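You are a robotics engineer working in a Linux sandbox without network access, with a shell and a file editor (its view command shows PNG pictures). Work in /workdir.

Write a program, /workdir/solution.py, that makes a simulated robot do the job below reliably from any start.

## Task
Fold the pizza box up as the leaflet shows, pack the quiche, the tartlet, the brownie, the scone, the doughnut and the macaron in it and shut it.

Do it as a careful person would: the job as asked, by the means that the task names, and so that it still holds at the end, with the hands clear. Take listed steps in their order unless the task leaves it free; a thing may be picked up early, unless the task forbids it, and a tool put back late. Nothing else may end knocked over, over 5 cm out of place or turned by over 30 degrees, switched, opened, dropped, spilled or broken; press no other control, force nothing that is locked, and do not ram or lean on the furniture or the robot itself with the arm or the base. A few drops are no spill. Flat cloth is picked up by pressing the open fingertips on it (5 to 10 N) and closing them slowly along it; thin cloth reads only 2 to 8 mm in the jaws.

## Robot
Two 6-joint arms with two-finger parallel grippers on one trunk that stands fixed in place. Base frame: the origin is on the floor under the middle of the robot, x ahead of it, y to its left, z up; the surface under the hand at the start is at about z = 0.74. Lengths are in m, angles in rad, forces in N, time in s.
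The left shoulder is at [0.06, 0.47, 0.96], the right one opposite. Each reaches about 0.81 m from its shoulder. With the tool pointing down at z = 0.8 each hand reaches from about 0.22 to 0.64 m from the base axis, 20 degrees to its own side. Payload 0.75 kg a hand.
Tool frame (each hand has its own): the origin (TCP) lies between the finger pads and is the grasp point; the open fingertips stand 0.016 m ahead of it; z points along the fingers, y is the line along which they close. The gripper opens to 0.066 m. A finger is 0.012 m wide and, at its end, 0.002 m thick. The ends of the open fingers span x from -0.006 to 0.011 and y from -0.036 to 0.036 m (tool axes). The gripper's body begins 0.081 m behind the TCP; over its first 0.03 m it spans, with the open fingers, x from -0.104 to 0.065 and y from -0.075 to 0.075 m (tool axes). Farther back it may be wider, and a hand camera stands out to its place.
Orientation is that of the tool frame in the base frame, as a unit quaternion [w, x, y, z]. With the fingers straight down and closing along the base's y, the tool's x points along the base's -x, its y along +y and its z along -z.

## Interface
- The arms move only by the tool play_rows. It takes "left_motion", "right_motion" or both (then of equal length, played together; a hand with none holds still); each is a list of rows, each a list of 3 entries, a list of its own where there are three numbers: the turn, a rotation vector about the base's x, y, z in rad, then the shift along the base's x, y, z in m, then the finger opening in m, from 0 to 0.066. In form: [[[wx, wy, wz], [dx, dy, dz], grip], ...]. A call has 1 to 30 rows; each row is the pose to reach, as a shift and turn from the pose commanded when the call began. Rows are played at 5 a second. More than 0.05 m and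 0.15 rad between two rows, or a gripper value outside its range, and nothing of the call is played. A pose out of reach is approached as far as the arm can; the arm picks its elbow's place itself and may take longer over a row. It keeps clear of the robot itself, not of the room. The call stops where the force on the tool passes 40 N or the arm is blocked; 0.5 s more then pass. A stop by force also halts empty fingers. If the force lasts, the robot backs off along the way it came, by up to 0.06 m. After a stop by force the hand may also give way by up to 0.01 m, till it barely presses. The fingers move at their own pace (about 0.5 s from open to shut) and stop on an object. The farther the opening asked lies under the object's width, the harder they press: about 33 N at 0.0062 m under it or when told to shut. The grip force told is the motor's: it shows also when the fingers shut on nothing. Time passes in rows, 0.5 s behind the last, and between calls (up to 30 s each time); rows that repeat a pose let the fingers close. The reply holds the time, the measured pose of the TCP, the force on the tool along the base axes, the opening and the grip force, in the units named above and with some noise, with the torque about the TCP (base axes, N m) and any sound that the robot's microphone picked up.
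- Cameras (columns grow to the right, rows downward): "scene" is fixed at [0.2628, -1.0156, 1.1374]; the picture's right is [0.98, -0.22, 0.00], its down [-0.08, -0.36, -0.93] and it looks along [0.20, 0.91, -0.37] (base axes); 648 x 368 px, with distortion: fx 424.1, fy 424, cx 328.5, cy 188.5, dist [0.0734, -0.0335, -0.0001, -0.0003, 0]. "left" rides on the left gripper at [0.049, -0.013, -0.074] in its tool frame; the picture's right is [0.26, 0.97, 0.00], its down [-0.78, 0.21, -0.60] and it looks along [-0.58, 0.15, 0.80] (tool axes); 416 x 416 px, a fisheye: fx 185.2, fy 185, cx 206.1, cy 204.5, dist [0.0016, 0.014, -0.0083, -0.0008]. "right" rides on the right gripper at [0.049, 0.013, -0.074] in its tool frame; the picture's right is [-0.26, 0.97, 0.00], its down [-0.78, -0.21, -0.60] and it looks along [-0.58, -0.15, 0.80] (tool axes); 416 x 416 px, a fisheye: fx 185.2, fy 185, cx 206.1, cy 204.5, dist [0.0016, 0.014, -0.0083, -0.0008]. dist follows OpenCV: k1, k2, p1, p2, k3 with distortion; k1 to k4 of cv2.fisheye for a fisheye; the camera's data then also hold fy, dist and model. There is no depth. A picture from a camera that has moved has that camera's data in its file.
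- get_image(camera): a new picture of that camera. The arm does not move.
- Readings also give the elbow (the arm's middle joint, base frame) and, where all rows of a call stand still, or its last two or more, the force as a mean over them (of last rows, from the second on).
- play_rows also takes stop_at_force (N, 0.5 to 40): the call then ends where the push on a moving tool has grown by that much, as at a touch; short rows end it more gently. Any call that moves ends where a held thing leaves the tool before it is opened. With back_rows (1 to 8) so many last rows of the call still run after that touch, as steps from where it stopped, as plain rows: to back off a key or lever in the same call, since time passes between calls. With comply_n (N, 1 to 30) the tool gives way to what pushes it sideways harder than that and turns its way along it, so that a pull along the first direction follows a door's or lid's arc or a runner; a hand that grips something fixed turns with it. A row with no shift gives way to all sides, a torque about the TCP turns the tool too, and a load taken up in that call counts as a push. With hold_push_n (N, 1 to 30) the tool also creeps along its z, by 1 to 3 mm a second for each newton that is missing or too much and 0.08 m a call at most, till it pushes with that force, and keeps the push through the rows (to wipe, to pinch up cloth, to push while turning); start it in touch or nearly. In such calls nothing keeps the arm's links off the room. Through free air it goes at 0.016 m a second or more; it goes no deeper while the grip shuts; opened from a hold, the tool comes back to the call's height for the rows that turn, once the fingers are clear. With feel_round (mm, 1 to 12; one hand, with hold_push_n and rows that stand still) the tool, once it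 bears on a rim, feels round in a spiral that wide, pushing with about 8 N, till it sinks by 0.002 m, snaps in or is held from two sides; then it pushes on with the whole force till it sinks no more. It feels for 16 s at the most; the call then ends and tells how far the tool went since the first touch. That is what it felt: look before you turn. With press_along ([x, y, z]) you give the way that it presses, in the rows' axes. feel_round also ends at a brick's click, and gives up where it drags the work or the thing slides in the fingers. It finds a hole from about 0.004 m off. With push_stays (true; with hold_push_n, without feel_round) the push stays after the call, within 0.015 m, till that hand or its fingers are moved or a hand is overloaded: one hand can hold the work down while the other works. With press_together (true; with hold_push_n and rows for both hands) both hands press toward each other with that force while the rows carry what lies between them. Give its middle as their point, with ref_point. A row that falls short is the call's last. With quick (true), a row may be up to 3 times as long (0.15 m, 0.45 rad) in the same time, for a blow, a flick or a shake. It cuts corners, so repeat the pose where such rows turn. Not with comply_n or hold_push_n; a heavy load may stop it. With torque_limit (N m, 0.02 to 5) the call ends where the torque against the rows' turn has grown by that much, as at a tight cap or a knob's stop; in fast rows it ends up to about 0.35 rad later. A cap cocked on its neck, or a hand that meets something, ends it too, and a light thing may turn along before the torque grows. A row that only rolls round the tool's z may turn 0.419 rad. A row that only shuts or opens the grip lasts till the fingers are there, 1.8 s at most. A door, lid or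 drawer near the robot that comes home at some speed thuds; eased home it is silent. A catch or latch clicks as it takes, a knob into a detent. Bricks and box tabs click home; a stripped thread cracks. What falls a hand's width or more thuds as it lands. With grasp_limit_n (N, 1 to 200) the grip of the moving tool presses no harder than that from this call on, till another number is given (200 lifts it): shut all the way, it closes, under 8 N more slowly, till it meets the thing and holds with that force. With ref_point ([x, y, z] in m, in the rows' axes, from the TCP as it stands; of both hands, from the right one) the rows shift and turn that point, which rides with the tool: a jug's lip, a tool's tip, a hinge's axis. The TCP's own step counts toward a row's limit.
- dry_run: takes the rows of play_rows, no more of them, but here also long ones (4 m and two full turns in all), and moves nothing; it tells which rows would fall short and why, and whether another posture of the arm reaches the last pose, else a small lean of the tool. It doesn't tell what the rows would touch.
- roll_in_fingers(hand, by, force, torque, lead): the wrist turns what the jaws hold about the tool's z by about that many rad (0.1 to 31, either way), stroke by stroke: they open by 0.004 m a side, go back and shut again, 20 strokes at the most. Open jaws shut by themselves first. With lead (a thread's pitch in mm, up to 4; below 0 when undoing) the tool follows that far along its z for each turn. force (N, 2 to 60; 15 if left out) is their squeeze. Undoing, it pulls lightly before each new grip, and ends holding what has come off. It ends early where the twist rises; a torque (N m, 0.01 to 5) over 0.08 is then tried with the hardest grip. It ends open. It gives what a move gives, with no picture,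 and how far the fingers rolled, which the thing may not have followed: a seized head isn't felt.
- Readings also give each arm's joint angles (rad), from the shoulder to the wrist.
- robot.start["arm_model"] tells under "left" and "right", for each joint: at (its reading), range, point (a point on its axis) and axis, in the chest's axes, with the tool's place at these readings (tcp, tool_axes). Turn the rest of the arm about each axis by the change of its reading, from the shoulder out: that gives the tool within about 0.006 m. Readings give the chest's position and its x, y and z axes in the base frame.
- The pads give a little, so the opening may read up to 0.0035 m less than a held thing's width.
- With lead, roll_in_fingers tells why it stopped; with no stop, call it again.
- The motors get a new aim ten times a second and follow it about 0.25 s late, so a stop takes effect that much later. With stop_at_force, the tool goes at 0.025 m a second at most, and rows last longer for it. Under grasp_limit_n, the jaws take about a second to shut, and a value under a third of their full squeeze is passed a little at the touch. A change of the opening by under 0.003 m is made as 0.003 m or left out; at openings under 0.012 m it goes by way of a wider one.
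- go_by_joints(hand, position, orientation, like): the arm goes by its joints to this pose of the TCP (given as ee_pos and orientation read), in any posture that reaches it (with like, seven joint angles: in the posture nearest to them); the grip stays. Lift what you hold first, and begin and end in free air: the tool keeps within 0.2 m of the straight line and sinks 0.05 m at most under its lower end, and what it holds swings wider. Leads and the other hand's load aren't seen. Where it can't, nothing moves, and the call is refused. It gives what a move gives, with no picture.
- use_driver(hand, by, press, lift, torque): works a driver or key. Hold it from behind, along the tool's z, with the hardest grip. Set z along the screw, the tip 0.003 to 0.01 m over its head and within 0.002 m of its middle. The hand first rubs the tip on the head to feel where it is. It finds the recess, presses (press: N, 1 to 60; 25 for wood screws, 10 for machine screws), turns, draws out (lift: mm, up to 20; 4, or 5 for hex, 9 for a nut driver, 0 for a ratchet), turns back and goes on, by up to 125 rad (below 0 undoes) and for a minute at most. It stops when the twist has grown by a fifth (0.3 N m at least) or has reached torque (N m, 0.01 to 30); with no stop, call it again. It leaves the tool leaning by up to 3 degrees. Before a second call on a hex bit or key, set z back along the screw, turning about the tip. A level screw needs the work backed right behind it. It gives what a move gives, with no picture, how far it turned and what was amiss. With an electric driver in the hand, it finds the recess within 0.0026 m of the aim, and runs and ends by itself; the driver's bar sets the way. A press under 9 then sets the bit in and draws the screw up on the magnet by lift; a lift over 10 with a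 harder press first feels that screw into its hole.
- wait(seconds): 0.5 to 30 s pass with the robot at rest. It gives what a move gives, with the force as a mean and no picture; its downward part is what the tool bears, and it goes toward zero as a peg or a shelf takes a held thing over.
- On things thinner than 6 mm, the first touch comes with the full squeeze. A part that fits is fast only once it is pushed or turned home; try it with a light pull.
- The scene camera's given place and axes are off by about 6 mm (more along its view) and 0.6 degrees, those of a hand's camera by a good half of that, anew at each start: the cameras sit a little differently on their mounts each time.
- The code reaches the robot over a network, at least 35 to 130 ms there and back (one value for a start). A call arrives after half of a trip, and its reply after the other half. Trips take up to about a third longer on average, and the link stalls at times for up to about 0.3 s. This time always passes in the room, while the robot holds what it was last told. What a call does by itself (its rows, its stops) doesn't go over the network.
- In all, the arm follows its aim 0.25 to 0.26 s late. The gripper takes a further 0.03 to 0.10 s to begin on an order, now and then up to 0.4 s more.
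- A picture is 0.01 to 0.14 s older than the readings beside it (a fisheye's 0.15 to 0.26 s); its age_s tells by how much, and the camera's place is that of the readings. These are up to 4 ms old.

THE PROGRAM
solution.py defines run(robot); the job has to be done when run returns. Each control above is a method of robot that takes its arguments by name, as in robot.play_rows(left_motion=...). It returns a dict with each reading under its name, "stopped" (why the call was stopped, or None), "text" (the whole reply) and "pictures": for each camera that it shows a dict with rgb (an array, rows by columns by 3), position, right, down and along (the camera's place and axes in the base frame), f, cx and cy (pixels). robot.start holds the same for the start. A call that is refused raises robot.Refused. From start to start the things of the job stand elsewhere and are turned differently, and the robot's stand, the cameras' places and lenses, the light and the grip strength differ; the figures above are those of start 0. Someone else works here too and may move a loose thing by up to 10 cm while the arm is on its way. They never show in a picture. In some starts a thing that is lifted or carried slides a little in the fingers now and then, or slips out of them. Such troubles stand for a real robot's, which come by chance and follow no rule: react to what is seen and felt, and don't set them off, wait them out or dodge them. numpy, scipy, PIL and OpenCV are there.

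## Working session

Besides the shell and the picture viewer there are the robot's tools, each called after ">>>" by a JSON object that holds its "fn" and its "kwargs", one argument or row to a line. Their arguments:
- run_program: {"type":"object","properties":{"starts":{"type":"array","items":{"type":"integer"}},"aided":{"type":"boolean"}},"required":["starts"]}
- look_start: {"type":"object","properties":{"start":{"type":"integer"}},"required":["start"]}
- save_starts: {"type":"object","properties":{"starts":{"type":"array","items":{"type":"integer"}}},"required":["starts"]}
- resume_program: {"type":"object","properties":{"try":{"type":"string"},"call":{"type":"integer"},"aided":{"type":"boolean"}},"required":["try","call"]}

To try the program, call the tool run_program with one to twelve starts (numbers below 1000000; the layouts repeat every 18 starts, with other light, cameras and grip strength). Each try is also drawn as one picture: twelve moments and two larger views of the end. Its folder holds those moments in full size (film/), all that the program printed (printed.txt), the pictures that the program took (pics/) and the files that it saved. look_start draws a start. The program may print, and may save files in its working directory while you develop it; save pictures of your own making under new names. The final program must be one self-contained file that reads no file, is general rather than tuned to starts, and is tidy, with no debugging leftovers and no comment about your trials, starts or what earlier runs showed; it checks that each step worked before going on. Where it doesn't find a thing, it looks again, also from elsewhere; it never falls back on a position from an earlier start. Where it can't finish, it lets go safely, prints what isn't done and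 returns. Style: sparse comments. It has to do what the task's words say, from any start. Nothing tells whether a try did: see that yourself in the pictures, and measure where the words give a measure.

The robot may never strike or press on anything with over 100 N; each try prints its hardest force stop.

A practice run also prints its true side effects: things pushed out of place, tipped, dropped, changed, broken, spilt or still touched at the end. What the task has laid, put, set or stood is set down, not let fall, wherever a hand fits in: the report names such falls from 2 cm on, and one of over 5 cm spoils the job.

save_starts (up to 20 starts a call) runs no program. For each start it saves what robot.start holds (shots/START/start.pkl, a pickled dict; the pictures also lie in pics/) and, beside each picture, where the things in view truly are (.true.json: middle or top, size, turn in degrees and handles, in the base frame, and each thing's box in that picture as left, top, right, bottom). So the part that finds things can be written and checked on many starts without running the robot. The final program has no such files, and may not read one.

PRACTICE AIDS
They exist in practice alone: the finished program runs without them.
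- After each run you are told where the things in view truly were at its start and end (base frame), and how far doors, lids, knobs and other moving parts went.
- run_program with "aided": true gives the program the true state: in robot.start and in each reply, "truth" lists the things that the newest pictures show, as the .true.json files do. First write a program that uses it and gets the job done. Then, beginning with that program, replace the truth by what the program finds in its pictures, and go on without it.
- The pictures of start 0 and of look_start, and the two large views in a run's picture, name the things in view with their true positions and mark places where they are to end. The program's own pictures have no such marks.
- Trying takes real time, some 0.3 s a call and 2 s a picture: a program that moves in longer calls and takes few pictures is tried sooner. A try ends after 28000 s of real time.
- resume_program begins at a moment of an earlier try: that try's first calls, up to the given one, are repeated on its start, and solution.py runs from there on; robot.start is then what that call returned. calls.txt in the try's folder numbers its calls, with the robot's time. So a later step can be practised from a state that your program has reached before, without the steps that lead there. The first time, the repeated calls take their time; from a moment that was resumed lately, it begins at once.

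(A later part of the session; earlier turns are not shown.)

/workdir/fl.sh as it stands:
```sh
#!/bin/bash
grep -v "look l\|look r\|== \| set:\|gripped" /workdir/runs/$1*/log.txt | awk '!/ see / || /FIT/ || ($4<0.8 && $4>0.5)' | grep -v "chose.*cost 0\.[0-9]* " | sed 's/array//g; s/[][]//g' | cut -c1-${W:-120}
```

```bash
cd /workdir && sed -i "s/^FLIP, DROPS = .*/FLIP, DROPS = ('quiche', 'doughnut'), 1/" src/x14.py && ./mk.py x14 127_start110@601 && cat src/job.py
```

```text
/workdir/runs/127_start110 601 ['clock']


ROLLING = 0.365, 0.385, -0.14, 0.17, -0.15
WALL_SHAPES = [((front, top, inner), (0.15, 0.15, 0.15 if inner > 0.1 else 0.05)) for front in (0, 0.35, 0.7, 1.05)
               for top, inner in ((0, 0), (0.38, 0.02), (0.75, 0.05), (0.89, 0.41), (1.06, 0.84))]
WALL_SHAPES += [((1.57, 1.4, 1.74), (0.15,) * 3)]
# The back wall's and the lid's angles, the upper fingertip's distance from their crease, the hand's tilt and its opening.
SWEEP = [(0.3, 0.2, 0.165, 1.05, 0), (1.0, 0.2, 0.15, 1.05, 0), (1.1, 0.2, 0.06, 1.1, 0),
         (1.25, 0.2, 0.005, 1.15, 0), (1.55, 0.2, 0.005, 1.2, 0),
         (1.57, 0.35, 0.056, 1.15, OPEN), (1.57, 0.93, 0.06, 0.78, OPEN), (1.57, 1.13, 0.06, 0.65, OPEN)]
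LID_SHAPES = [((1.53, 1.64, 1.49), (0.03,) * 3), ((1.52, 1.47, 1.52), (0.05,) * 3)]
LID_SHAPES += [((back, lid, 1.05), (0.15,) * 3) for back, lid in product((0.3, 0.65, 1.0), (0, 0.3, 0.6, 0.9))]
LID_SHAPES += [((1.35, lid, flap), (0.12, 0.15, 0.15)) for lid, flap in product((0.75, 1.1), (0.55, 1.05))]


class Job(Packer):
    """The steps of the job, each with its test."""

    def __init__(self, robot):
        super().__init__(robot)
        self.touch_ups, self.catches = dict.fromkeys(HINGES, 0), dict.fromkeys(HINGES, 0)

    def fold(self, name, want, hold=0):
        flat = Fold(self, name, 'right', 1, 0, 0).flat
        self.park('left')
        how = self.choose(product(['right'], (-1, 1), PITCHES, SPOTS[name.strip('+-')]),
                          lambda *k: Fold(self, name, *k).path(want),
                          lambda hand, c, pitch, s: abs(pitch) * (8 if flat else 0.7) + 3 * abs(s),
                          skip=[n for n in NAMES if name in lineage(n)], width=0.04)
        effort = 2.5 * (self.catches[name] % 3) * (self.world.angles[name] < 0.1)
        self.catches[name] += flat
        Fold(self, name, *how).bend(want, hold, effort)

    def side(self, name):
        self.put(*((0.402, 0.42) if name == 'side-' else (0.37, 0.41)), -0.21, 0.23)
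        self.fold(name, 2.53 + 0.06 * self.touch_ups[name], 3)
        self.touch_ups[name] += self.angle(name) > 1.2

    def ear(self, name):
        for side in SIDES:
            if not 1.25 < self.angle(side) < 1.72:
                self.expect(side, 1.45)
        self.put(0.385, 0.4, -0.21, 0.23)

        def at(hand, *k):
            return ear_pose(self.world, name, *k)

        def path(*k):
            return [at(*k, first, 0.045)[0]] + [at(*k, angle)[0] for angle in (first, 1.5, 3)]

        first = min(0, self.world.angles[name]) - 0.3
        for hand in HANDS:
            self.park(hand)
        how = self.choose(product(['right'], (-1, 1), PITCHES, (0, 0.15, -0.15, 0.3, -0.3)), path,
                          lambda hand, c, pitch, roll: 0.8 * abs(pitch) + 1.5 * abs(roll),
                          skip=[name, 'side' + name[-1]], width=0.04)
        hand = how[0]
        self.pin(OTHER[hand], [(0, 0.04), (0, 0.07)] if name[0] == 'b' else [(0, 0.19), (-0.05, 0.19), (0.05, 0.19)], path(*how))
        self.travel(hand, *at(*how, first, 0.045))
        self.look(hand)
        self.move(hand, *at(*how, first), exact=0.003)
        self.expect(name, 1.57)
        for angles in np.split(np.linspace(first + 0.1, 3, 24), 3):
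            self.play(hand, *zip(*[at(*how, a) for a in angles]), grasp_limit_n=15)
            tell(self, f'ear {np.degrees(angles[-1]):.0f}', hand)  #dev
            if self.miss(hand) > 0.014:
                raise Trouble('the ear is in the way')
        poses, widths = zip(*[at(*how, a, 0, True) for a in np.r_[np.linspace(3, 1.2, 14)[1:], 1.2]],
                            at(*how, 1.2, 0.02, True), at(*how, 1.2, 0.05))
        self.play(hand, poses, (self.arm[hand].grip,) + widths[:-1], free=True)
        self.lift_off(OTHER[hand])
        self.glance(hand)
        if name in self.unsure and name in self.survey() and not self.touch_ups[name]:
            self.world.set_angle(name, 1.3, 0.2)
            self.touch_ups[name] += 1

    def work_wall(self, plan, s=-0.06):
        """Hold a side upright as a stop for the front wall, and bring the left hand to the second state of the plan."""
        def states():
            return plan(*[self.world.angles[n] for n in WALL])

        def path(hand, c, pitch):
            return [straddle(self.world.crease('front', s), c, pitch, state)[0] for state in states()[::2]]

        for hand in HANDS:
            self.park(hand)
        how = self.choose(product(['left'], (-1, 1), np.arange(-0.6, 0.61, 0.1)), path, lambda *k: abs(k[2]), margin=-1)
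        _, c, pitch = how
        self.take_side(['side-'], [], (-0.04, -0.055), path(*how))
        self.play('right', [raised(self.arm['right'].goal, 0.001)] * 2, grasp_limit_n=200)
        self.travel('left', *straddle(self.world.crease('front', s), c, pitch, states()[0])[:2])
        self.look('left')
        at = partial(straddle, self.world.crease('front', s), c, pitch)
        self.move('left', *at(states()[1])[:2], exact=0.002)
        return at, states()[1:]

    def follow(self, at, states, firm):
        """Take the left hand's fingertips through these states."""
        for a, b in zip(states, states[1:]):
            self.play('left', *zip(*[at(a + t * (b - a)) for t in (1 / 3, 2 / 3, 1)]), firm=firm, grasp_limit_n=200)
            tell(self, f'step (w{at(b)[1] * 1e3:.0f})', 'left')  #dev
            if self.miss('left') > 0.018:
                raise Trouble('the card does not give way')

    def raise_front(self):
        """Tip the box up by its side, so that a fingertip gets under the flat front wall."""
        self.put(0.365, 0.385, -0.165, 0.23, -0.15)
        at, states = self.work_wall(raising)
        T = self.arm['right'].goal
        self.play('right', [T, raised(T, 0.01), raised(T, 0.02)])
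        tell(self, 'tipped', HANDS)  #dev
        self.follow(at, states[:2], 0)
        self.play('right', [raised(T, 0.01), T, T])
        tell(self, 'down', HANDS)  #dev
        for name, angle, spread in zip(WALL, (0.9, 0.6, 0.05), (0.3, 0.3, 0.1)):
            self.expect(name, angle, spread)
        with suppress(Trouble):
            self.follow(at, states[1:-8], 0)
            self.follow(at, states[1:][-9:], 0.5)
            self.take(self.robot.wait(seconds=6))
        away = (-0.028, 0.058), (-0.02, 0.07), (-0.005, 0.078), (0.012, 0.082), (0.03, 0.085), (0.05, 0.09)
        self.play('left', [at(jaws(vec(*p), 0.3))[0] for p in away], free=True)
        self.leave_side()

    def roll_in(self):
        self.put(*ROLLING)
        at, states = self.work_wall(rolling)
        self.expect('front', 0.9)
        self.follow(at, states, 0.6)
        self.pinch_wall(at)
        self.unsure = {}
        for name, angle, spread in zip(WALL, (1.55, 1.3, 1.85), (0.04, 0.2, 0.2)):
            self.world.set_angle(name, angle, spread)
        self.leave_side()
        self.seat_tabs()
        self.park('right')
        if self.clicks() < 2:
            self.play('left', *zip(*[at(state)[:2] for state in states[::-1]]))
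        self.lift_off('left', 0.06)

    def seat_tabs(self):
        """While the left hand holds the wall shut, the right one presses with its fingertips' edge across the top."""
        def path(hand, c, lean, pitch, v=0.0945):
            R = rx(lean) @ ry(pitch) @ rz(-0.8) @ aim(-EZ, c * EY)
            return [self.world.box @ held(R, vec(0.077, v, z)) for z in (0.09, 0.064, 0.055)]

        how = self.choose(product(['right'], (-1, 1), (0.45, 0.6), (0.3, 0.45)), path,
                          lambda hand, c, lean, pitch: 2 * lean - pitch, margin=0.015, width=0, skip=NAMES)
        self.travel('right', path(*how)[0], 0.0)
        for v in (0.0945, 0.096):
            self.move('right', path(*how, v)[0])
            self.look('right')
            self.move('right', path(*how, v)[1], exact=0.0015)
            self.bear_down('right', path(*how, v)[2], 12)
            tell(self, 'on wall', 'right')  #dev
            if self.miss('right') < 0.009:
                break
        top, low = self.arm['right'].goal, raised(self.arm['left'].pose, -0.003)
        # The pads' friction holds the inner wall up, so they drag down, twist and ease.
        for force, twist, squeeze in ((18, 0, 12), (26, 0.12, 12), (26, 0.12, 5)):
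            if self.clicks() < 2:
                self.play('right', [top] * 2, loads=wrench(top, -force * EZ))
                poses = [low @ frame(ry(k * twist * np.sign(low[0, 0]))) for k in (0, 1, 0, 1, 0)]
                self.play('left', poses, 0.0, wrench(low, -12 * EZ), grasp_limit_n=squeeze)
                tell(self, f'drag {force}', HANDS)  #dev
        self.play('left', [self.arm['left'].pose] * 3, 0.03)
        self.play('right', [top] * 3, loads=wrench(top, -28 * EZ))
        tell(self, 'home', HANDS)  #dev
        self.lift_off('right', 0.04)

    def pinch_wall(self, at):
        """Shut the left hand on the rolled wall; rocking it helps the tabs over the base."""
        def pose(tilt, w):
            return at(jaws(vec(0.0015 + 0.03 * max(0, -tilt), 0.022), tilt, w=w))[0]

        arm, widths = self.arm['left'], np.repeat([0.022, 0.016, 0.008], 2)
        for _ in range(3):
            self.play('left', [pose(tilt, 0.026) for tilt in (0.05, -0.03, -0.12, -0.12)], 0.026, firm=0.3, grasp_limit_n=200)
            self.play('left', [pose(-0.12, max(w, 0.013)) for w in widths], widths)
            tell(self, 'closed', 'left')  #dev
            for tilt in (-0.06, 0, 0.06, 0.12, 0.18, 0.24):
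                if arm.width > 0.0093:
                    self.play('left', [pose(tilt, arm.width)] * 3, 0.0)
                    tell(self, f'rock {tilt}', 'left')  #dev
            if 0.006 < arm.width <= 0.0093:
                break
        if not 0.006 < arm.width < 0.012:
            raise Trouble('the inner wall does not close')
        self.play('left', [pose(0, arm.width)] * 4, 0.0, grasp_limit_n=12)
        tell(self, 'light', 'left')  #dev

    def hold_wall(self, force, leans=(0.6,)):
        """Press the left hand's open fingertips on the top of the front wall."""
        def path(hand, lean):
            return [self.world.box @ standing(rx(-lean) @ aim(-EZ, EY), vec(0, 0.098, z)) for z in (0.09, 0.061, 0.0525)]

        self.park('right')
        how = self.choose(product(['left'], leans), path, lambda hand, lean: lean, margin=0.018, skip=NAMES)
        self.travel('left', path(*how)[0], OPEN)
        self.look('left')
        self.move('left', path(*how)[1], exact=0.0015)
        self.bear_down('left', path(*how)[2], 10)
        self.play('left', [self.arm['left'].goal] * 2, loads=wrench(self.arm['left'].goal, -force * EZ))
        tell(self, 'on wall', 'left')  #dev

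    def press_home(self):
        if not self.put(*ROLLING):
            self.hold_wall(28, (0.3, 0.4, 0.5, 0.6))
            self.lift_off('left', 0.06)

    def clicks(self):
        return ' '.join(self.sounds).count('click')

    def read(self, names, shapes, odds, spots, views=()):
        """Tell a chain of creases' shape from behind and from before."""
        views = list(views)
        for hand in HANDS:
            self.clear(hand)
        for hand, spot in zip(('right', 'left'), spots):
            self.travel(hand, self.vantages([hand], apply(self.world.box, spot))[0][1], OPEN)
            views.append(self.calibrate(self.picture(hand)))
        self.world.loosen(0.01, 0.04)
        score = self.world.fit_shapes(views, names, shapes, odds)
        print('  shapes', *[k for i, k in enumerate(self.world.leads['shapes']) if i == 0 or np.abs(np.subtract(k, self.world.leads['shapes'][0])[1:]).max() > 7][:2])  #dev
        looked(self, views[-1], [(score, self.world.expected)], ())  #dev
        if score < 0.5:
            raise Trouble(f'the {names[0]} wall is not made out')
        self.unsure = {}

    def wall_locked(self):
        def odds(front, top, inner):
            rests = min(front, top, inner) > -0.2 and (top + inner > 2.8 if front > 1.3 else top + inner < 2.3)
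            return 20 * (front > 1.3 and self.clicks() >= 2) - 1000 * (not rests)

        self.read(WALL, WALL_SHAPES, odds, [(0, 0.08, 0.03), (0, 0.06, 0.03)])
        if self.angle('front') < 1.4:
            self.sounds = []
        if self.clicks() >= 2:
            self.world.lock((*SIDES, *EARS[2:], *WALL))
        return bool(self.world.locked)

    def front_wall(self):
        self.touch_ups['front'] += self.angle('front') > 1.4
        if self.angle('front') > 1.4 and self.touch_ups['front'] % 2 == 0:
            self.press_home()
        elif self.angle('top', 'inner') > 0.3:
            self.roll_in()
        else:
            self.raise_front()

    def wing(self, name):
        self.put(*((0.41, 0.425, -0.13, 0.15) if name == 'wing-' else (0.39, 0.42, -0.09, 0.15, -0.5)))
        self.fold(name, min(3.1, 2.98 + 0.06 * self.touch_ups[name]))
        self.touch_ups[name] += self.angle(name) > 1.35

    def flap(self, name):
        self.put(0.375, 0.425, -0.14, 0.15)
        self.fold(name, 1.92 + 0.1 * self.touch_ups[name])
        self.touch_ups[name] += self.angle(name) > 0.7

    def over_lid(self, c, pitch, point, roll, w=0.0):
        return finger(self.world.crease('back'), c, pitch, *point, roll, w)

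    def lift_lid(self):
        """Crease the back wall by lifting the lid at its flap, so that a finger fits under it."""
        def at(hand, c, pitch, shape=None, out=0.0):
            back, lid, flap = [self.world.angles[n] for n in LID]
            back, lid = (back, lid) if shape is None else shape
            return self.over_lid(c, pitch, on_flap(back, lid, flap, 0.018 + out, 0), back + lid + flap - np.pi / 2)

        self.put(*PACKING)
        self.hold_wall(12)
        top, end = (1.05, 0.25), (0.22, 0.05)
        how = self.choose(product(['right'], (-1, 1), PITCHES), lambda *k: [at(*k, out=0.05), at(*k), at(*k, top), at(*k, end)],
                          lambda hand, c, pitch: abs(pitch), margin=-1)
        self.travel('right', at(*how, out=0.05), 0.04)
        self.look('right')
        self.move('right', at(*how), exact=0.003)
        self.play('right', [self.arm['right'].goal] * 7, 0.0, grasp_limit_n=12)
        tell(self, 'gripped', 'right')  #dev
        if self.arm['right'].width < 0.001:
            raise Trouble('the flap is not held')
        shapes = np.vstack([np.linspace([self.world.angles[n] for n in LID[:2]], top, 15)[1:], np.linspace(top, end, 10)[1:]])
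        poses, away = [at(*how, shape) for shape in shapes], [at(*how, end, out) for out in (0, 0, 0, 0.02, 0.04, 0.06)]
        self.expect('back', 0.25, 0.2)
        self.expect('lid', 0, 0.1)
        self.play('right', poses)
        tell(self, 'lifted', 'right')  #dev
        self.play('right', away, 0.04, free=True)
        self.lift_off('left')
        self.glance('right')

    def swing_lid(self):
        """Sweep the lid up from behind and stand the back wall, till the right hand's fingers hold both."""
        def at(hand, c, pitch, stage, out=0.0):
            back, lid, r, tilt, w = stage
            return self.over_lid(c, pitch, np.maximum(on_lid(back, lid, r + out, 0.001), (-1, 0.005)), -tilt, w), w

        back, lid = [self.world.angles[n] for n in LID[:2]]
        if back + lid < 1.3:
            first = back - 0.15, lid, 0.178, np.interp(back + lid, [0.35, 0.65], [0.88, 1.05]), 0
            stages = [first] + [stage for stage in SWEEP if stage[0] + stage[1] > back + lid or stage[2] < 0.1]
        else:
            first = np.clip(back - 0.4, 0.3, 0.9), 0.2, 0.005, 0.95, 0
            stages = [first] + SWEEP[3:]
        how = self.choose(product(['right'], (-1, 1), PITCHES), lambda *k: [at(*k, stage)[0] for stage in stages],
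                          lambda hand, c, pitch: 2 * abs(pitch), margin=-1)
        T = at(*how, first)[0]
        far, near = [at(*how, first, out)[0] if back + lid < 1.3 else backed(T, out - 0.02) for out in (0.07, 0.037)]
        self.travel('right', raised(far, 0.03), 0.0)
        self.move('right', near, exact=0.003)
        self.move('right', T)
        for a, b in zip(stages, stages[1:]):
            if b is stages[-1]:
                T = self.arm['left'].goal
                self.play('left', [raised(T, 0.003)] + line(T, frame(p=(0, 0.06, 0.06)) @ T), free=True)
            self.play('right', *zip(*[at(*how, stage) for stage in np.linspace(a, b, 9)[1:]]), firm=0.5)
            tell(self, f'lid {np.degrees(b[0]):.0f} {np.degrees(b[1]):.0f}', 'right')  #dev
            if self.miss('right') > 0.018:
                raise Trouble('the lid is stuck')
        self.world.set_angle('back', 1.55, 0.05)
        self.world.set_angle('lid', max(1.05, back + lid - 1.5), 0.08)

    def reach_lid(self):
        """Bring the left hand over the lid's front edge; tells its poses by the state of its fingertips."""
        def path(hand, c, pitch):
            return [straddle(self.world.crease('back'), c, pitch, state)[0] for state in states]

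        states = pressing(0.9), tucking(1.25, self.world.angles['flap'] - 0.2), tucking(1.37, 1.95), pressing(1.6)
        _, c, pitch = self.choose(product(['left'], (-1, 1), PITCHES), path, lambda hand, c, pitch: abs(pitch), margin=-1)

        def at(state):
            return straddle(self.world.crease('back'), c, pitch, state)

        self.travel('left', *at(jaws(vec(-0.228, 0.15), -0.65))[:2])
        shown, met = self.world.tally(self.look('left'))
        print('  lid edges', met['lid'] + met['flap'], shown['lid'] + shown['flap'])  #dev
        if self.angle('back') < 1.35 or self.angle('lid') < 0.8 or met['lid'] + met['flap'] < (shown['lid'] + shown['flap']) / 4:
            raise Trouble('the lid is not where it should be')
        T, w, _ = at(pressing(self.world.angles['lid'] - 0.15))
        here = self.arm['left'].goal
        self.play('left', through([here, raised(here, 0.06), raised(T, 0.025), T]), w, free=True)
        return at

    def tuck(self, at):
        """Take the lid over from the right hand with the left, and guide the flap in behind the front wall."""
        flap = self.world.angles['flap']
        self.move('left', *at(tucking(1.25, flap - 0.2))[:2], step=0.01, exact=0.002)
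        tell(self, 'on lid', HANDS)  #dev
        self.follow(at, [tucking(1.25, a, push=(a - flap) / (1.9 - flap)) for a in np.linspace(flap, 1.9, 4)], 0.5)
        for name, angle, spread in zip(LID, (1.55, 1.27, 1.85), (0.05, 0.05, 0.1)):
            self.world.set_angle(name, angle, spread)
        self.look('left')
        self.follow(at, [tucking(1.25, 1.9), tucking(1.31, 1.95), tucking(1.37, 1.95), tucking(1.42, 1.9, 0.018, 0.6)], 0.5)
        self.follow(at, [tucking(1.42, 1.9, 0.018, 0.6), pressing(1.42)], 0)
        self.world.set_angle('lid', 1.43, 0.05)
        self.expect('flap', 1.35, 0.4)
        self.look('left')
        if self.world.angles['flap'] < 1.3:
            raise Trouble('the flap is outside')

    def shut(self):
        ajar = self.angle('back', 'lid') > 2.85
        if not ajar:
            if self.angle('back', 'lid') < 0.1:
                return self.lift_lid()
            if self.angle('flap') < 0.55:
                raise Trouble('the flap has opened out too far to be tucked in')
            if self.angle('back', 'lid') < 1.6:
                self.put(*PACKING)
            if self.angle('back', 'lid') < 2.6:
                self.hold_wall(12)
        try:
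            if not ajar:
                self.swing_lid()
            at = self.reach_lid()
            if not ajar:
                self.tuck(at)
            self.follow(at, [pressing(lid, force) for lid, force in ((1.42, 2), (1.52, 4), (1.61, 7))], 0)
            self.take(self.robot.wait(seconds=15))
        except Trouble as trouble:
            print(f'shutting the lid: {trouble}')
        self.leave_lid()

    def leave_lid(self):
        """Take both hands out of the lid's way, so that it shows whether it stays shut."""
        self.unsure = {}
        for name, angle in zip(LID, LID_SHAPES[0][0]):
            self.world.set_angle(name, angle, 0.05)
        with suppress(Trouble):
            self.move('right', backed(raised(self.arm['right'].goal, 0.01), 0.08))
        with suppress(Trouble):
            self.move('left', raised(self.arm['left'].goal, 0.1), step=0.01)
        self.travel('right', frame(p=(0, -0.1, 0.03)) @ PARKED['right'])
        self.park('left')
        self.take(self.robot.wait(seconds=15))

    def lid_shut(self):
        def odds(back, lid, flap):
            return 10 * (back + lid > 3.05)

        if self.angle('back', 'lid') > 1.3:
            views = [self.picture('scene')]
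            self.world.fit_shapes(views, LID, LID_SHAPES, odds)
            middle = apply(inv(self.world.box) @ self.world.frames()['lid'], vec(*np.mean(PANELS['lid'][3], 0), 0))
            self.read(LID, LID_SHAPES, odds, [middle, (0, 0.09, 0.05)], views)
        return self.angle('back', 'lid') > 3.05

    def begin(self):
        pictures = self.robot.start['pictures']
        self.discover([self.view(pictures[c], c) for c in ('scene', 'right', 'left')])

    def steps(self):
        """Each step's name, its test, its action and the tries that it is given."""
        def crease(name, least, action):
            def done():
                return self.angle(name) > least - 0.04 * self.touch_ups[name]

            return f'folding the {name}', done, partial(action, name), 16

        return [('finding the box', lambda: self.board is not None, self.begin, 3),
                *[crease(name, 1.48, self.side) for name in SIDES],
                *[crease(name, 1.42, self.ear) for name in EARS],
                ('locking the front wall', self.wall_locked, self.front_wall, 10),
                crease('flap', 0.96, self.flap),
                *[crease(name, 1.61, self.wing) for name in ('wing-', 'wing+')],
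                ('folding the back wall', lambda: self.angle('back', 'lid') > 0.14, self.lift_lid, 6),
                *[(f'packing the {name}', partial(self.packed, name), partial(self.pack, name), 10) for name in PASTRIES],
                ('shutting the lid', self.lid_shut, self.shut, 5)]

    def work(self):
        """Go through the steps till one can't be done; tells which are left."""
        left = list(dropwhile(lambda step: self.attempt(*step), self.steps()))
        for action, hand in product((self.clear, self.park), HANDS):
            with suppress(Trouble, self.robot.Refused):
                action(hand)
        return [what for what, *_ in left]
```

>>> {"fn": "resume_program", "kwargs": {
  "try": "127_start110",
  "call": 601,
  "aided": true
}}

```text
start 110: the program ran to its end; ended at 1837 s after 733 calls; force stops 0; side effects: bake scone was dropped, not set down; scone was let fall 7 cm into its place; picture: runs/136_start110/film.png
truly, at the start (base frame, m): pizza box middle [0.435, -0.269, 0.741], turned 176.0 degrees; quiche middle [0.49, 0.216, 0.759], turned -126.0 degrees; pizza box inside top [0.434, -0.27, 0.743], turned 176.0 degrees; tartlet middle [0.442, 0.15, 0.759], turned -126.0 degrees; brownie middle [0.557, 0.168, 0.76], turned -126.0 degrees; scone middle [0.509, 0.101, 0.763], turned -126.0 degrees; doughnut middle [0.623, 0.119, 0.761], turned -126.0 degrees; macaron middle [0.575, 0.053, 0.761], turned -126.0 degrees; pizza box right front ear middle [0.322, -0.133, 0.741], turned to -0.0 degrees (shut 90.0, open 0.0); pizza box front wall middle [0.443, -0.142, 0.741], turned to -0.0 degrees (shut 90.0, open 0.0); pizza box wall top middle [0.445, -0.114, 0.741], turned to -0.0 degrees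 (shut 90.0, open 0.0); pizza box right side middle [0.313, -0.26, 0.741], turned to 0.0 degrees (shut 90.0, open 0.0); pizza box inner wall middle [0.447, -0.086, 0.741], turned to 0.0 degrees (shut 90.0, open 0.0); pastry board middle [0.533, 0.134, 0.745], turned -126.0 degrees; pizza box left front ear middle [0.564, -0.15, 0.741], turned to -0.0 degrees (shut 90.0, open 0.0); pizza box right back ear middle [0.305, -0.386, 0.741], turned to 0.0 degrees (shut 90.0, open 0.0)
truly, at the end (base frame, m): pizza box middle [0.359, -0.055, 0.741], turned 179.0 degrees; quiche middle [0.325, -0.071, 0.752], turned 101.0 degrees; pizza box inside top [0.359, -0.056, 0.743], turned 179.0 degrees; tartlet middle [0.321, -0.122, 0.752], turned -125.0 degrees; brownie middle [0.394, -0.059, 0.753], turned 179.0 degrees; scone middle [0.469, 0.056, 0.763], turned 133.0 degrees; doughnut middle [0.394, -0.011, 0.754], turned 1.0 degrees; macaron middle [0.32, -0.006, 0.754], turned 177.0 degrees; pizza box wall top middle [0.36, 0.044, 0.792], turned to 80.0 degrees (shut 90.0, open 0.0); pizza box right front ear middle [0.292, 0.045, 0.767], turned to 89.6 degrees (shut 90.0, open 0.0); pizza box inner wall middle [0.36, 0.04, 0.768], turned to 99.1 degrees (shut 90.0, open 0.0); pizza box front wall middle [0.36, 0.047, 0.767], turned to 89.5 degrees (shut 90.0, open 0.0); pizza box right side middle [0.262, -0.053, 0.767], turned to 88.9 degrees (shut 90.0, open 0.0); pizza box right lid wing middle [0.265, -0.296, 0.796], turned to 91.8 degrees (shut 90.0, open 0.0); pizza box lid flap middle [0.355, -0.4, 0.818], turned to 55.6 degrees (shut 90.0, open 0.0); pizza box lid middle [0.356, -0.299, 0.776], turned to 0.3 degrees (shut 90.0, open 0.0)
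truly, parts that move: pizza box right front ear turns from 90 (shut) to 0 (open) degrees: -0 at the start, -0 to 89.6 on the way, 89.6 at the end; pizza box front wall turns from 90 (shut) to 0 (open) degrees: -0 at the start, -0 to 89.5 on the way, 89.5 at the end; pizza box wall top turns from 90 (shut) to 0 (open) degrees: -0 at the start, -0 to 80 on the way, 80 at the end; pizza box right side turns from 90 (shut) to 0 (open) degrees: 0 at the start, 0 to 88.9 on the way, 88.9 at the end; pizza box inner wall turns from 90 (shut) to 0 (open) degrees: 0 at the start, 0 to 99.2 on the way, 99.1 at the end; pizza box left front ear turns from 90 (shut) to 0 (open) degrees: -0 at the start, -0 to 89.7 on the way, 89.6 at the end; pizza box right back ear turns from 90 (shut) to 0 (open) degrees: 0 at the start, 0 to 88 on the way, 87.5 at the end; pizza box left side turns from 90 (shut) to 0 (open) degrees: 88.7 at the start, 88.7 to 88.7 on the way, 88.7 at the end
1334 calls, cpu 196
END brownie (array([29., -2., 12.]), 0)
END scone (array([101., 114.,  22.]), 90)
END doughnut (array([28., 46., 13.]), 0)
END macaron (array([-47.,  49.,  13.]), 0)
```

```bash
cd /workdir && ./fl.sh 136 | head -150
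```

```text
FLIPPED quiche ((422., 274., 749.), 'tilt', 180, 'box', ( 52., 332.,   8.))
649 see quiche 0.55 (429,268,740) e(7,-6) z749 tilt180
652 see quiche 0.39 (420,266,755) e(-2,-8) z749 tilt180 FIT z765 tilt90 to-28
658 see quiche 0.36 (426,268,756) e(4,-6) z749 tilt180 FIT z765 tilt69 to-36
661 see quiche 0.37 (431,267,756) e(9,-7) z749 tilt180 FIT z765 tilt69 to-40
663 see quiche 0.39 (433,269,756) e(11,-5) z749 tilt180 FIT z765 tilt69 to-47
packing the quiche: it has slipped from the fingers
685 see quiche 0.53 (429,269,740) e(7,-6) z749 tilt180
688 see quiche 0.38 (431,269,756) e(9,-6) z749 tilt180 FIT z765 tilt72 to-34
694 see quiche 0.37 (422,272,755) e(0,-3) z749 tilt180 FIT z765 tilt90 to-32
697 see quiche 0.56 (427,272,755) e(5,-3) z749 tilt180 FIT z765 tilt90 to-32
699 see quiche 0.52 (428,273,755) e(6,-2) z749 tilt180 FIT z765 tilt90 to-37
packing the quiche: it has slipped from the fingers
722 see quiche 0.55 (430,272,740) e(8,-3) z749 tilt180
725 see quiche 0.41 (421,267,755) e(-1,-8) z749 tilt180 FIT z765 tilt90 to-28
731 see quiche 0.39 (423,272,755) e(1,-3) z749 tilt180 FIT z765 tilt90 to-39
  chose left -0.8 -0.45 cost 1.08 strain 0.00
734 see quiche 0.41 (425,271,755) e(3,-4) z749 tilt180 FIT z765 tilt90 to-39
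736 see quiche 0.38 (426,271,755) e(4,-4) z749 tilt180 FIT z765 tilt90 to-40
packing the quiche: it has slipped from the fingers
758 see quiche 0.55 (415,281,740) e(10,-5) z749 tilt180
761 see quiche 0.38 (416,281,756) e(11,-5) z749 tilt180 FIT z765 tilt80 to-47
767 see quiche 0.41 (408,283,755) e(3,-3) z749 tilt180 FIT z765 tilt90 to-45
770 see quiche 0.53 (413,284,755) e(8,-2) z749 tilt180 FIT z765 tilt90 to-51
772 see quiche 0.57 (414,283,755) e(9,-3) z749 tilt180 FIT z765 tilt90 to-53
packing the quiche: it has slipped from the fingers
798 see quiche 0.40 (424,292,756) e(11,-3) z749 tilt180 FIT z765 tilt83 to-47
804 see quiche 0.42 (417,294,755) e(4,-1) z749 tilt180 FIT z765 tilt90 to-48
807 see quiche 0.56 (422,293,755) e(9,-2) z749 tilt180 FIT z765 tilt90 to-50
809 see quiche 0.57 (423,292,755) e(10,-3) z749 tilt180 FIT z765 tilt90 to-50
packing the quiche: it has slipped from the fingers
832 see quiche 0.55 (421,291,740) e(8,-4) z749 tilt180
835 see quiche 0.36 (423,290,756) e(10,-5) z749 tilt180 FIT z765 tilt80 to-46
841 see quiche 0.41 (416,293,755) e(3,-2) z749 tilt180 FIT z765 tilt90 to-47
844 see quiche 0.52 (420,292,755) e(7,-3) z749 tilt180 FIT z765 tilt90 to-49
846 see quiche 0.50 (422,291,755) e(9,-4) z749 tilt180 FIT z765 tilt90 to-52
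packing the quiche: it has slipped from the fingers
868 see quiche 0.54 (427,297,740) e(7,-6) z749 tilt180
871 see quiche 0.37 (428,297,756) e(8,-6) z749 tilt180 FIT z765 tilt81 to-45
877 see quiche 0.39 (422,300,755) e(2,-3) z749 tilt180 FIT z765 tilt91 to-41
880 see quiche 0.46 (426,300,755) e(6,-3) z749 tilt180 FIT z765 tilt91 to-47
882 see quiche 0.54 (428,299,755) e(8,-4) z749 tilt180 FIT z765 tilt91 to-48
packing the quiche: it has slipped from the fingers
904 see quiche 0.58 (423,308,740) e(7,-6) z749 tilt180
907 see quiche 0.31 (424,308,756) e(8,-6) z749 tilt180 FIT z765 tilt82 to-38
913 see quiche 0.39 (418,310,755) e(2,-4) z749 tilt180 FIT z765 tilt90 to-30
RESULT packing the quiche False
DROP tartlet 9/18 ((409.,  84., 749.), 'tilt', 0, 'box', ( 38., 141.,   8.))
packing the tartlet: it has slipped from the fingers
944 see quiche 0.51 (424,309,740) e(8,-5) z749 tilt180
944 see quiche 0.53 (424,309,740) e(8,-5) z749 tilt180
947 see quiche 0.24 (426,307,756) e(10,-7) z749 tilt180 FIT z765 tilt82 to-31
RESULT packing the tartlet True
DROP brownie 7/18 ((552., 160., 760.), 'tilt', 0, 'box', (180., 220.,  19.))
packing the brownie: it has slipped from the fingers
1003 see quiche 0.31 (425,308,755) e(9,-6) z749 tilt180 FIT z765 tilt88 to-40
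1009 see brownie 0.66 (564,156,750) e(12,-4) z760 tilt0
1012 see brownie 0.63 (568,154,750) e(16,-6) z760 tilt0
1014 see brownie 0.62 (568,153,750) e(16,-7) z760 tilt0
RESULT packing the brownie True
DROP scone 8/16 ((469.,  56., 763.), 'tilt', 90, 'box', ( 98., 115.,  22.))
packing the scone: it has slipped from the fingers
1055 see quiche -0.00 (227,75,755) e(-189,-239) z749 tilt180 FIT z765 tilt90 to157
1061 see scone 0.46 (422,312,740) e(-47,256) z763 tilt90 FIT z753 tilt2 to169
1064 see scone 0.58 (421,320,740) e(-48,264) z763 tilt90 FIT z753 tilt2 to164
1066 see scone 0.50 (421,321,740) e(-48,265) z763 tilt90 FIT z753 tilt2 to158
1095 see quiche 0.00 (609,130,765) e(286,204) z762 tilt156 FIT z775 tilt90 to-110
1095 see scone 0.74 (333,-73,753) e(-136,-129) z763 tilt90 FIT z766 tilt93 to-103
  chose left -1.11 0.52 cost 1.05 strain 0.00
1101 see scone 0.38 (333,-71,753) e(-136,-127) z763 tilt90 FIT z766 tilt83 to65
1104 see scone 0.29 (334,-68,753) e(-135,-124) z763 tilt90 FIT z766 tilt83 to89
1106 see scone 0.41 (333,-72,753) e(-136,-128) z763 tilt90 FIT z766 tilt83 to106
RIGHTED scone ((469.,  56., 763.), 'tilt', 90, 'box', ( 99., 114.,  22.))
1120 see scone 0.36 (437,272,740) e(-32,216) z763 tilt90 FIT z753 tilt3 to154
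1123 see scone 0.16 (429,265,740) e(-40,209) z763 tilt90 FIT z753 tilt3 to153
packing the scone: it has moved
1129 see scone 0.78 (437,270,740) e(-32,214) z763 tilt90
1144 see quiche -0.00 (231,78,755) e(-199,-195) z749 tilt180 FIT z765 tilt90 to162
1150 see scone 0.36 (435,271,740) e(-34,215) z763 tilt90 FIT z753 tilt3 to166
1153 see scone 0.60 (436,279,740) e(-33,223) z763 tilt90 FIT z753 tilt3 to159
1155 see scone 0.60 (437,281,740) e(-32,225) z763 tilt90 FIT z753 tilt3 to151
RESULT packing the scone True
packing the doughnut: it has slipped from the fingers
1216 see quiche 0.00 (609,130,765) e(284,201) z752 tilt180 FIT z775 tilt90 to-110
1222 see doughnut 0.87 (431,300,740) e(9,-4) z751 tilt0 FIT z751 tilt1 to174
1225 see doughnut 0.83 (432,302,740) e(10,-2) z751 tilt0 FIT z751 tilt1 to169
1227 see doughnut 0.84 (433,303,740) e(11,-1) z751 tilt0 FIT z751 tilt1 to164
DROP doughnut 16/20 ((401.,  89., 751.), 'tilt', 0, 'box', ( 30., 146.,  10.))
packing the doughnut: it has slipped from the fingers
1255 see quiche -0.00 (593,135,765) e(268,206) z752 tilt180 FIT z775 tilt90 to-129
1261 see doughnut 0.90 (409,85,740) e(8,-4) z751 tilt0 FIT z751 tilt1 to110
1264 see doughnut 0.88 (410,87,740) e(9,-2) z751 tilt0 FIT z751 tilt1 to105
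1266 see doughnut 0.87 (411,88,740) e(10,-1) z751 tilt0 FIT z751 tilt1 to100
RESULT packing the doughnut True
  chose left -0.68 0.45 cost 1.28 strain 0.87
DROP macaron 7/17 ((559.,  52., 761.), 'tilt', 0, 'box', (190., 112.,  20.))
packing the macaron: it has slipped from the fingers
1309 see quiche -0.00 (597,135,765) e(272,206) z752 tilt180 FIT z775 tilt90 to-129
  chose left -0.7 0.75 cost 1.62 strain 0.12
1315 see macaron 0.69 (566,51,750) e(7,-1) z761 tilt0 FIT z761 tilt2 to136
1318 see macaron 0.73 (567,49,750) e(8,-3) z761 tilt0 FIT z761 tilt2 to132
1320 see macaron 0.73 (567,49,750) e(8,-3) z761 tilt0 FIT z761 tilt2 to126
RESULT packing the macaron True
END quiche ((-40., -16.,  11.), 180)
END tartlet ((-43., -67.,  11.), 0)
END brownie ((29., -2., 12.), 0)
END scone ((101., 114.,  22.), 90)
END doughnut ((28., 46., 13.), 0)
END macaron ((-47.,  49.,  13.), 0)
```

View /workdir/runs/136_start110/film.png

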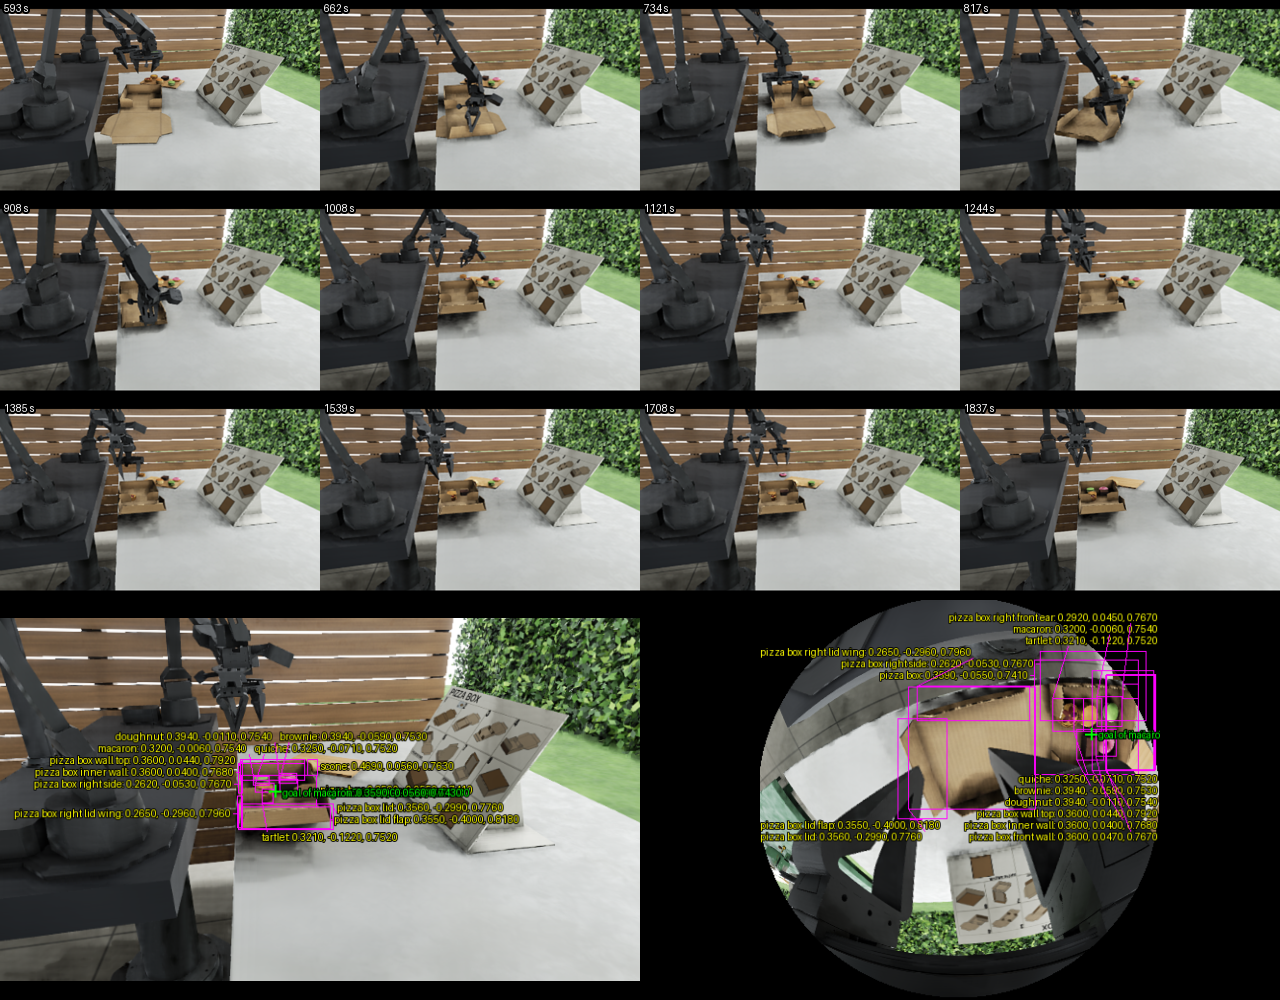

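```bash
cd /workdir && cat t50.py && ls runs/136_start110/pics | head -80 | tr '\n' ' ' && cat t57.py && cat t59.py && cat lib2.py
```

```text
import sys,glob,os,re
from PIL import Image, ImageDraw
d=f'/workdir/runs/{sys.argv[1]}'
calls=[l.split() for l in open(d+'/calls.txt')]
gi=[(int(c[0]),float(c[1])) for c in calls if c[3]=='get_image']
pics=sorted((p for p in glob.glob(d+'/pics/*.png') if not os.path.basename(p).startswith('000_')),key=lambda p:int(os.path.basename(p).split('_')[0]))
print(len(gi),len(pics))
a,b=int(sys.argv[2]),int(sys.argv[3]); size=int(sys.argv[4]) if len(sys.argv)>4 else 312
sel=[(g,p) for g,p in zip(gi,pics) if a<=g[0]<=b]
cols=max(1,1600//size); rows=(len(sel)+cols-1)//cols
W=Image.new('RGB',(min(cols,len(sel))*size,rows*size))
for k,((n,t),p) in enumerate(sel):
    m=Image.open(p).convert('RGB'); m.thumbnail((size,size)) if size<416 else None
    if size>416: m=m.resize((size,size*m.height//m.width))
    ImageDraw.Draw(m).text((3,3),f'{n} {t:.0f}s {os.path.basename(p)[:-4]}',fill=(255,255,0))
    W.paste(m,(k%cols*size,k//cols*size))
W.save('/workdir/v/a.png'); print(len(sel))
1001_left.json 1001_left.png 1004_left.json 1004_left.png 1007_left.json 1007_left.png 1010_left.json 1010_left.png 1013_left.json 1013_left.png 1016_left.json 1016_left.png 1019_left.json 1019_left.png 1022_left.json 1022_left.png 1024_left.json 1024_left.png 1031_left.json 1031_left.png 1036_left.json 1036_left.png 1039_left.json 1039_left.png 1041_left.json 1041_left.png 1049_left.json 1049_left.png 1052_left.json 1052_left.png 1055_left.json 1055_left.png 1058_left.json 1058_left.png 1061_left.json 1061_left.png 1064_left.json 1064_left.png 1067_left.json 1067_left.png 1070_left.json 1070_left.png 1073_left.json 1073_left.png 1076_left.json 1076_left.png 1079_left.json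 1079_left.png 1081_left.json 1081_left.png 1086_left.json 1086_left.png 1090_left.json 1090_left.png 1093_left.json 1093_left.png 1095_left.json 1095_left.png 1102_left.json 1102_left.png 1105_left.json 1105_left.png 1108_left.json 1108_left.png 1111_left.json 1111_left.png 1114_left.json 1114_left.png 1117_left.json 1117_left.png 1120_left.json 1120_left.png 1123_left.json 1123_left.png 1126_left.json 1126_left.png 1129_left.json 1129_left.png 1132_left.json 1132_left.png # build the pastry data set
exec(open('/workdir/lib2.py').read())
import base64,glob,re,os
class R: pass
def st(states,c):
    return thaw(Job,R(),base64.b64encode(pickle.dumps((c,states[c]))))
os.makedirs('v/food',exist_ok=True)
for run in sys.argv[1:]:
  for d in sorted(glob.glob(f'runs/{run}*')):
    log=pickle.load(open(d+'/log.pkl','rb')); first,states=pickle.load(open(d+'/states.pkl','rb'))
    calls={}
    for l in open(d+'/log.txt'):
        m=re.match(r'(\d+) see (\w+) (\S+) \((\S+)\)',l)
        if m: calls.setdefault(int(m[1]),{})[m[2]]=float(m[3]),vec(*m[4].split(','))/1e3
        m=re.match(r'(\d+) PIC',l)
        if m: calls.setdefault(int(m[1]),{})
    out=[]
    for c,seen in calls.items():
        A,B=st(states,c-1),st(states,c)
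        r=log[c-first][2]
        v=A.view(r['pictures']['left'],'left')
        out.append(dict(run=os.path.basename(d),call=c,cam=v.cam,robot=v.robot,C=B.world.camera(v),box=B.world.box,board=B.board,seen=seen,
                        truth={n:t for n,t in truth(r).items() if n in PASTRIES}))
    pickle.dump(out,open(f'v/food/{os.path.basename(d)}.pkl','wb')); print(d,len(out))
# offline test of the pose finder: t59.py pattern [odd|flat|absent]
exec(open('/workdir/lib2.py').read())
import glob,time,warnings; warnings.simplefilter('ignore')
def floor_of(e):
    def floor(p):
        z=np.full(len(p),TABLE)
        for T,shape,h in ((e['box'],PANELS['base'][3],TABLE+CARD),(e['board'],BOARD,BOARD_TOP)):
            z[beyond(apply(inv(T),p),shape)<0]=h
        return z
    return floor
def draw(v,C,name,T,label):
    P,A,part=surface(name); Q=apply(T,P)
    uv=v.project(C,Q); c=v.project(C,T[None,:3,3])[0]; R=max(30,np.ptp(uv,axis=0).max()*0.95); k=100/R
    M=np.array([[k,0,100-k*c[0]],[0,k,100-k*c[1]]]); im=cv2.warpAffine(np.ascontiguousarray((255*(v.cam['rgb']/255)**0.75).astype(np.uint8)),M,(200,200))
    q=uv*k+M[:,2]
    cv2.polylines(im,[cv2.convexHull(q.astype(np.int32))],True,(0,255,255),1)
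    top=v.project(C,apply(T,[(0,0,PASTRIES[name][1]/2),(0,0,0.03)]))*k+M[:,2]; cv2.line(im,*[tuple(map(int,t)) for t in top],(0,0,255),1)
    cv2.putText(im,label,(2,11),0,0.36,(255,255,0),1); return im
def sheet(ims,n=32):
    ims=ims[:n]
    if ims:
        ims+=[ims[0]*0]*(-len(ims)%8)
        Image.fromarray(np.vstack([np.hstack(ims[i:i+8]) for i in range(0,len(ims),8)])).save('v/a.png')
def view_of(e):
    v=View(e['cam'],'left'); v.robot=e['robot']; return v
if __name__=='__main__':
  ims=[]; rows=[]; t0=time.time(); mode=sys.argv[2]; done={}
  for f in sorted(glob.glob(f'v/food/{sys.argv[1]}*.pkl')):
    for e in pickle.load(open(f,'rb')):
        v=view_of(e); C=e['C']
        for name,t in e['truth'].items():
            c=np.array(t['centre']); uv=v.project(C,c[None]); dist=np.linalg.norm(C[:3,3]-c)
            if mode=='odd' and (not v.clear(uv)[0] or dist>0.27 or unit(C[:3,3]-c)[2]<0.6 or t['tilt']<10): continue
            if mode!='odd' and (name not in e['seen'] or t['tilt']>5 or e['seen'][name][0]<0.7): continue
            key=(name,*np.round(c*200),*np.round(C[:3,3]*40))
            if key in done: continue
            done[key]=1
            off=vec(-.004,.008,0)
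            others={n:frame(rx(np.radians(o['tilt'])),o['centre']+off) for n,o in e['truth'].items() if n!=name and (len(e['seen'])<3 or mode!='flat')}
            if mode=='absent':
                others[name]=frame(p=(*e['seen'][name][1][:2],c[2]))
            share,T=find_pastry(name,[(v,C)],frame(p=(c+off)*(1,1,0)),0.12 if dist>0.2 or mode=='absent' else 0.024,floor_of(e),others,mode=='odd' or len(sys.argv)>3)
            tilt=np.degrees(np.arccos(T[2,2].clip(-1,1))); tt=t['tilt']
            if name in ('macaron','brownie'): tilt,tt=min(tilt,180-tilt),min(tt,180-tt)
            err=(T[:3,3]-c)*1e3; old=e['seen'].get(name)
            d=(T[:3,3]-old[1])[:2]*1e3 if old and old[0]>0.7 else vec(np.nan,np.nan)
            out=unit((c-C[:3,3])*(1,1,0))[:2]; d=vec(d@out,d[0]*out[1]-d[1]*out[0])
            turn=np.degrees(wrap(4*(np.arctan2(T[1,0],T[0,0])-np.radians(t['yaw']))))/4
            rows.append((name,dist,turn,share,*err,tilt-tt,*d))
            bad=share>0.2 if mode=='absent' else np.hypot(*d)>3.5 or abs(tilt-tt)>15 or abs(err[2])>6 or share<0.55
            if bad or mode=='odd':
                ims.append(draw(v,C,name,T,f"{e['run'][-3:]}@{e['call']} {name[0]} {share:.2f} t{tilt:.0f}/{tt} z{err[2]:.0f} d{np.hypot(*d):.0f}"))
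  print(len(rows),'fits',round((time.time()-t0)/len(rows),2),'s each',len(ims),'shown')
  for n in PASTRIES:
    x=np.array([r[1:] for r in rows if r[0]==n])
    if len(x): print(f'{n:9s}',len(x),'share min/med/max %.2f %.2f %.2f'%(x[:,2].min(),np.median(x[:,2]),x[:,2].max()),'z %.1f±%.1f'%(x[:,5].mean(),x[:,5].std()),'tilt %.1f max %.0f'%(np.abs(x[:,6]).mean(),np.abs(x[:,6]).max()),'vs old',np.nanmean(x[:,7:],0).round(1),np.nanstd(x[:,7:],0).round(1),'turn max %.0f'%np.abs(x[:,1]).max() if n=='brownie' else '')
  sheet(ims)
import pickle,sys,numpy as np,cv2
from PIL import Image, ImageDraw
src=''.join(open(f'/workdir/src/{n}.py').read() for n in ['base','model','track','food','arm','work','fold','pack','job','devlog','dev'])
exec(compile(src,'all','exec'),globals())
from builtins import print
```

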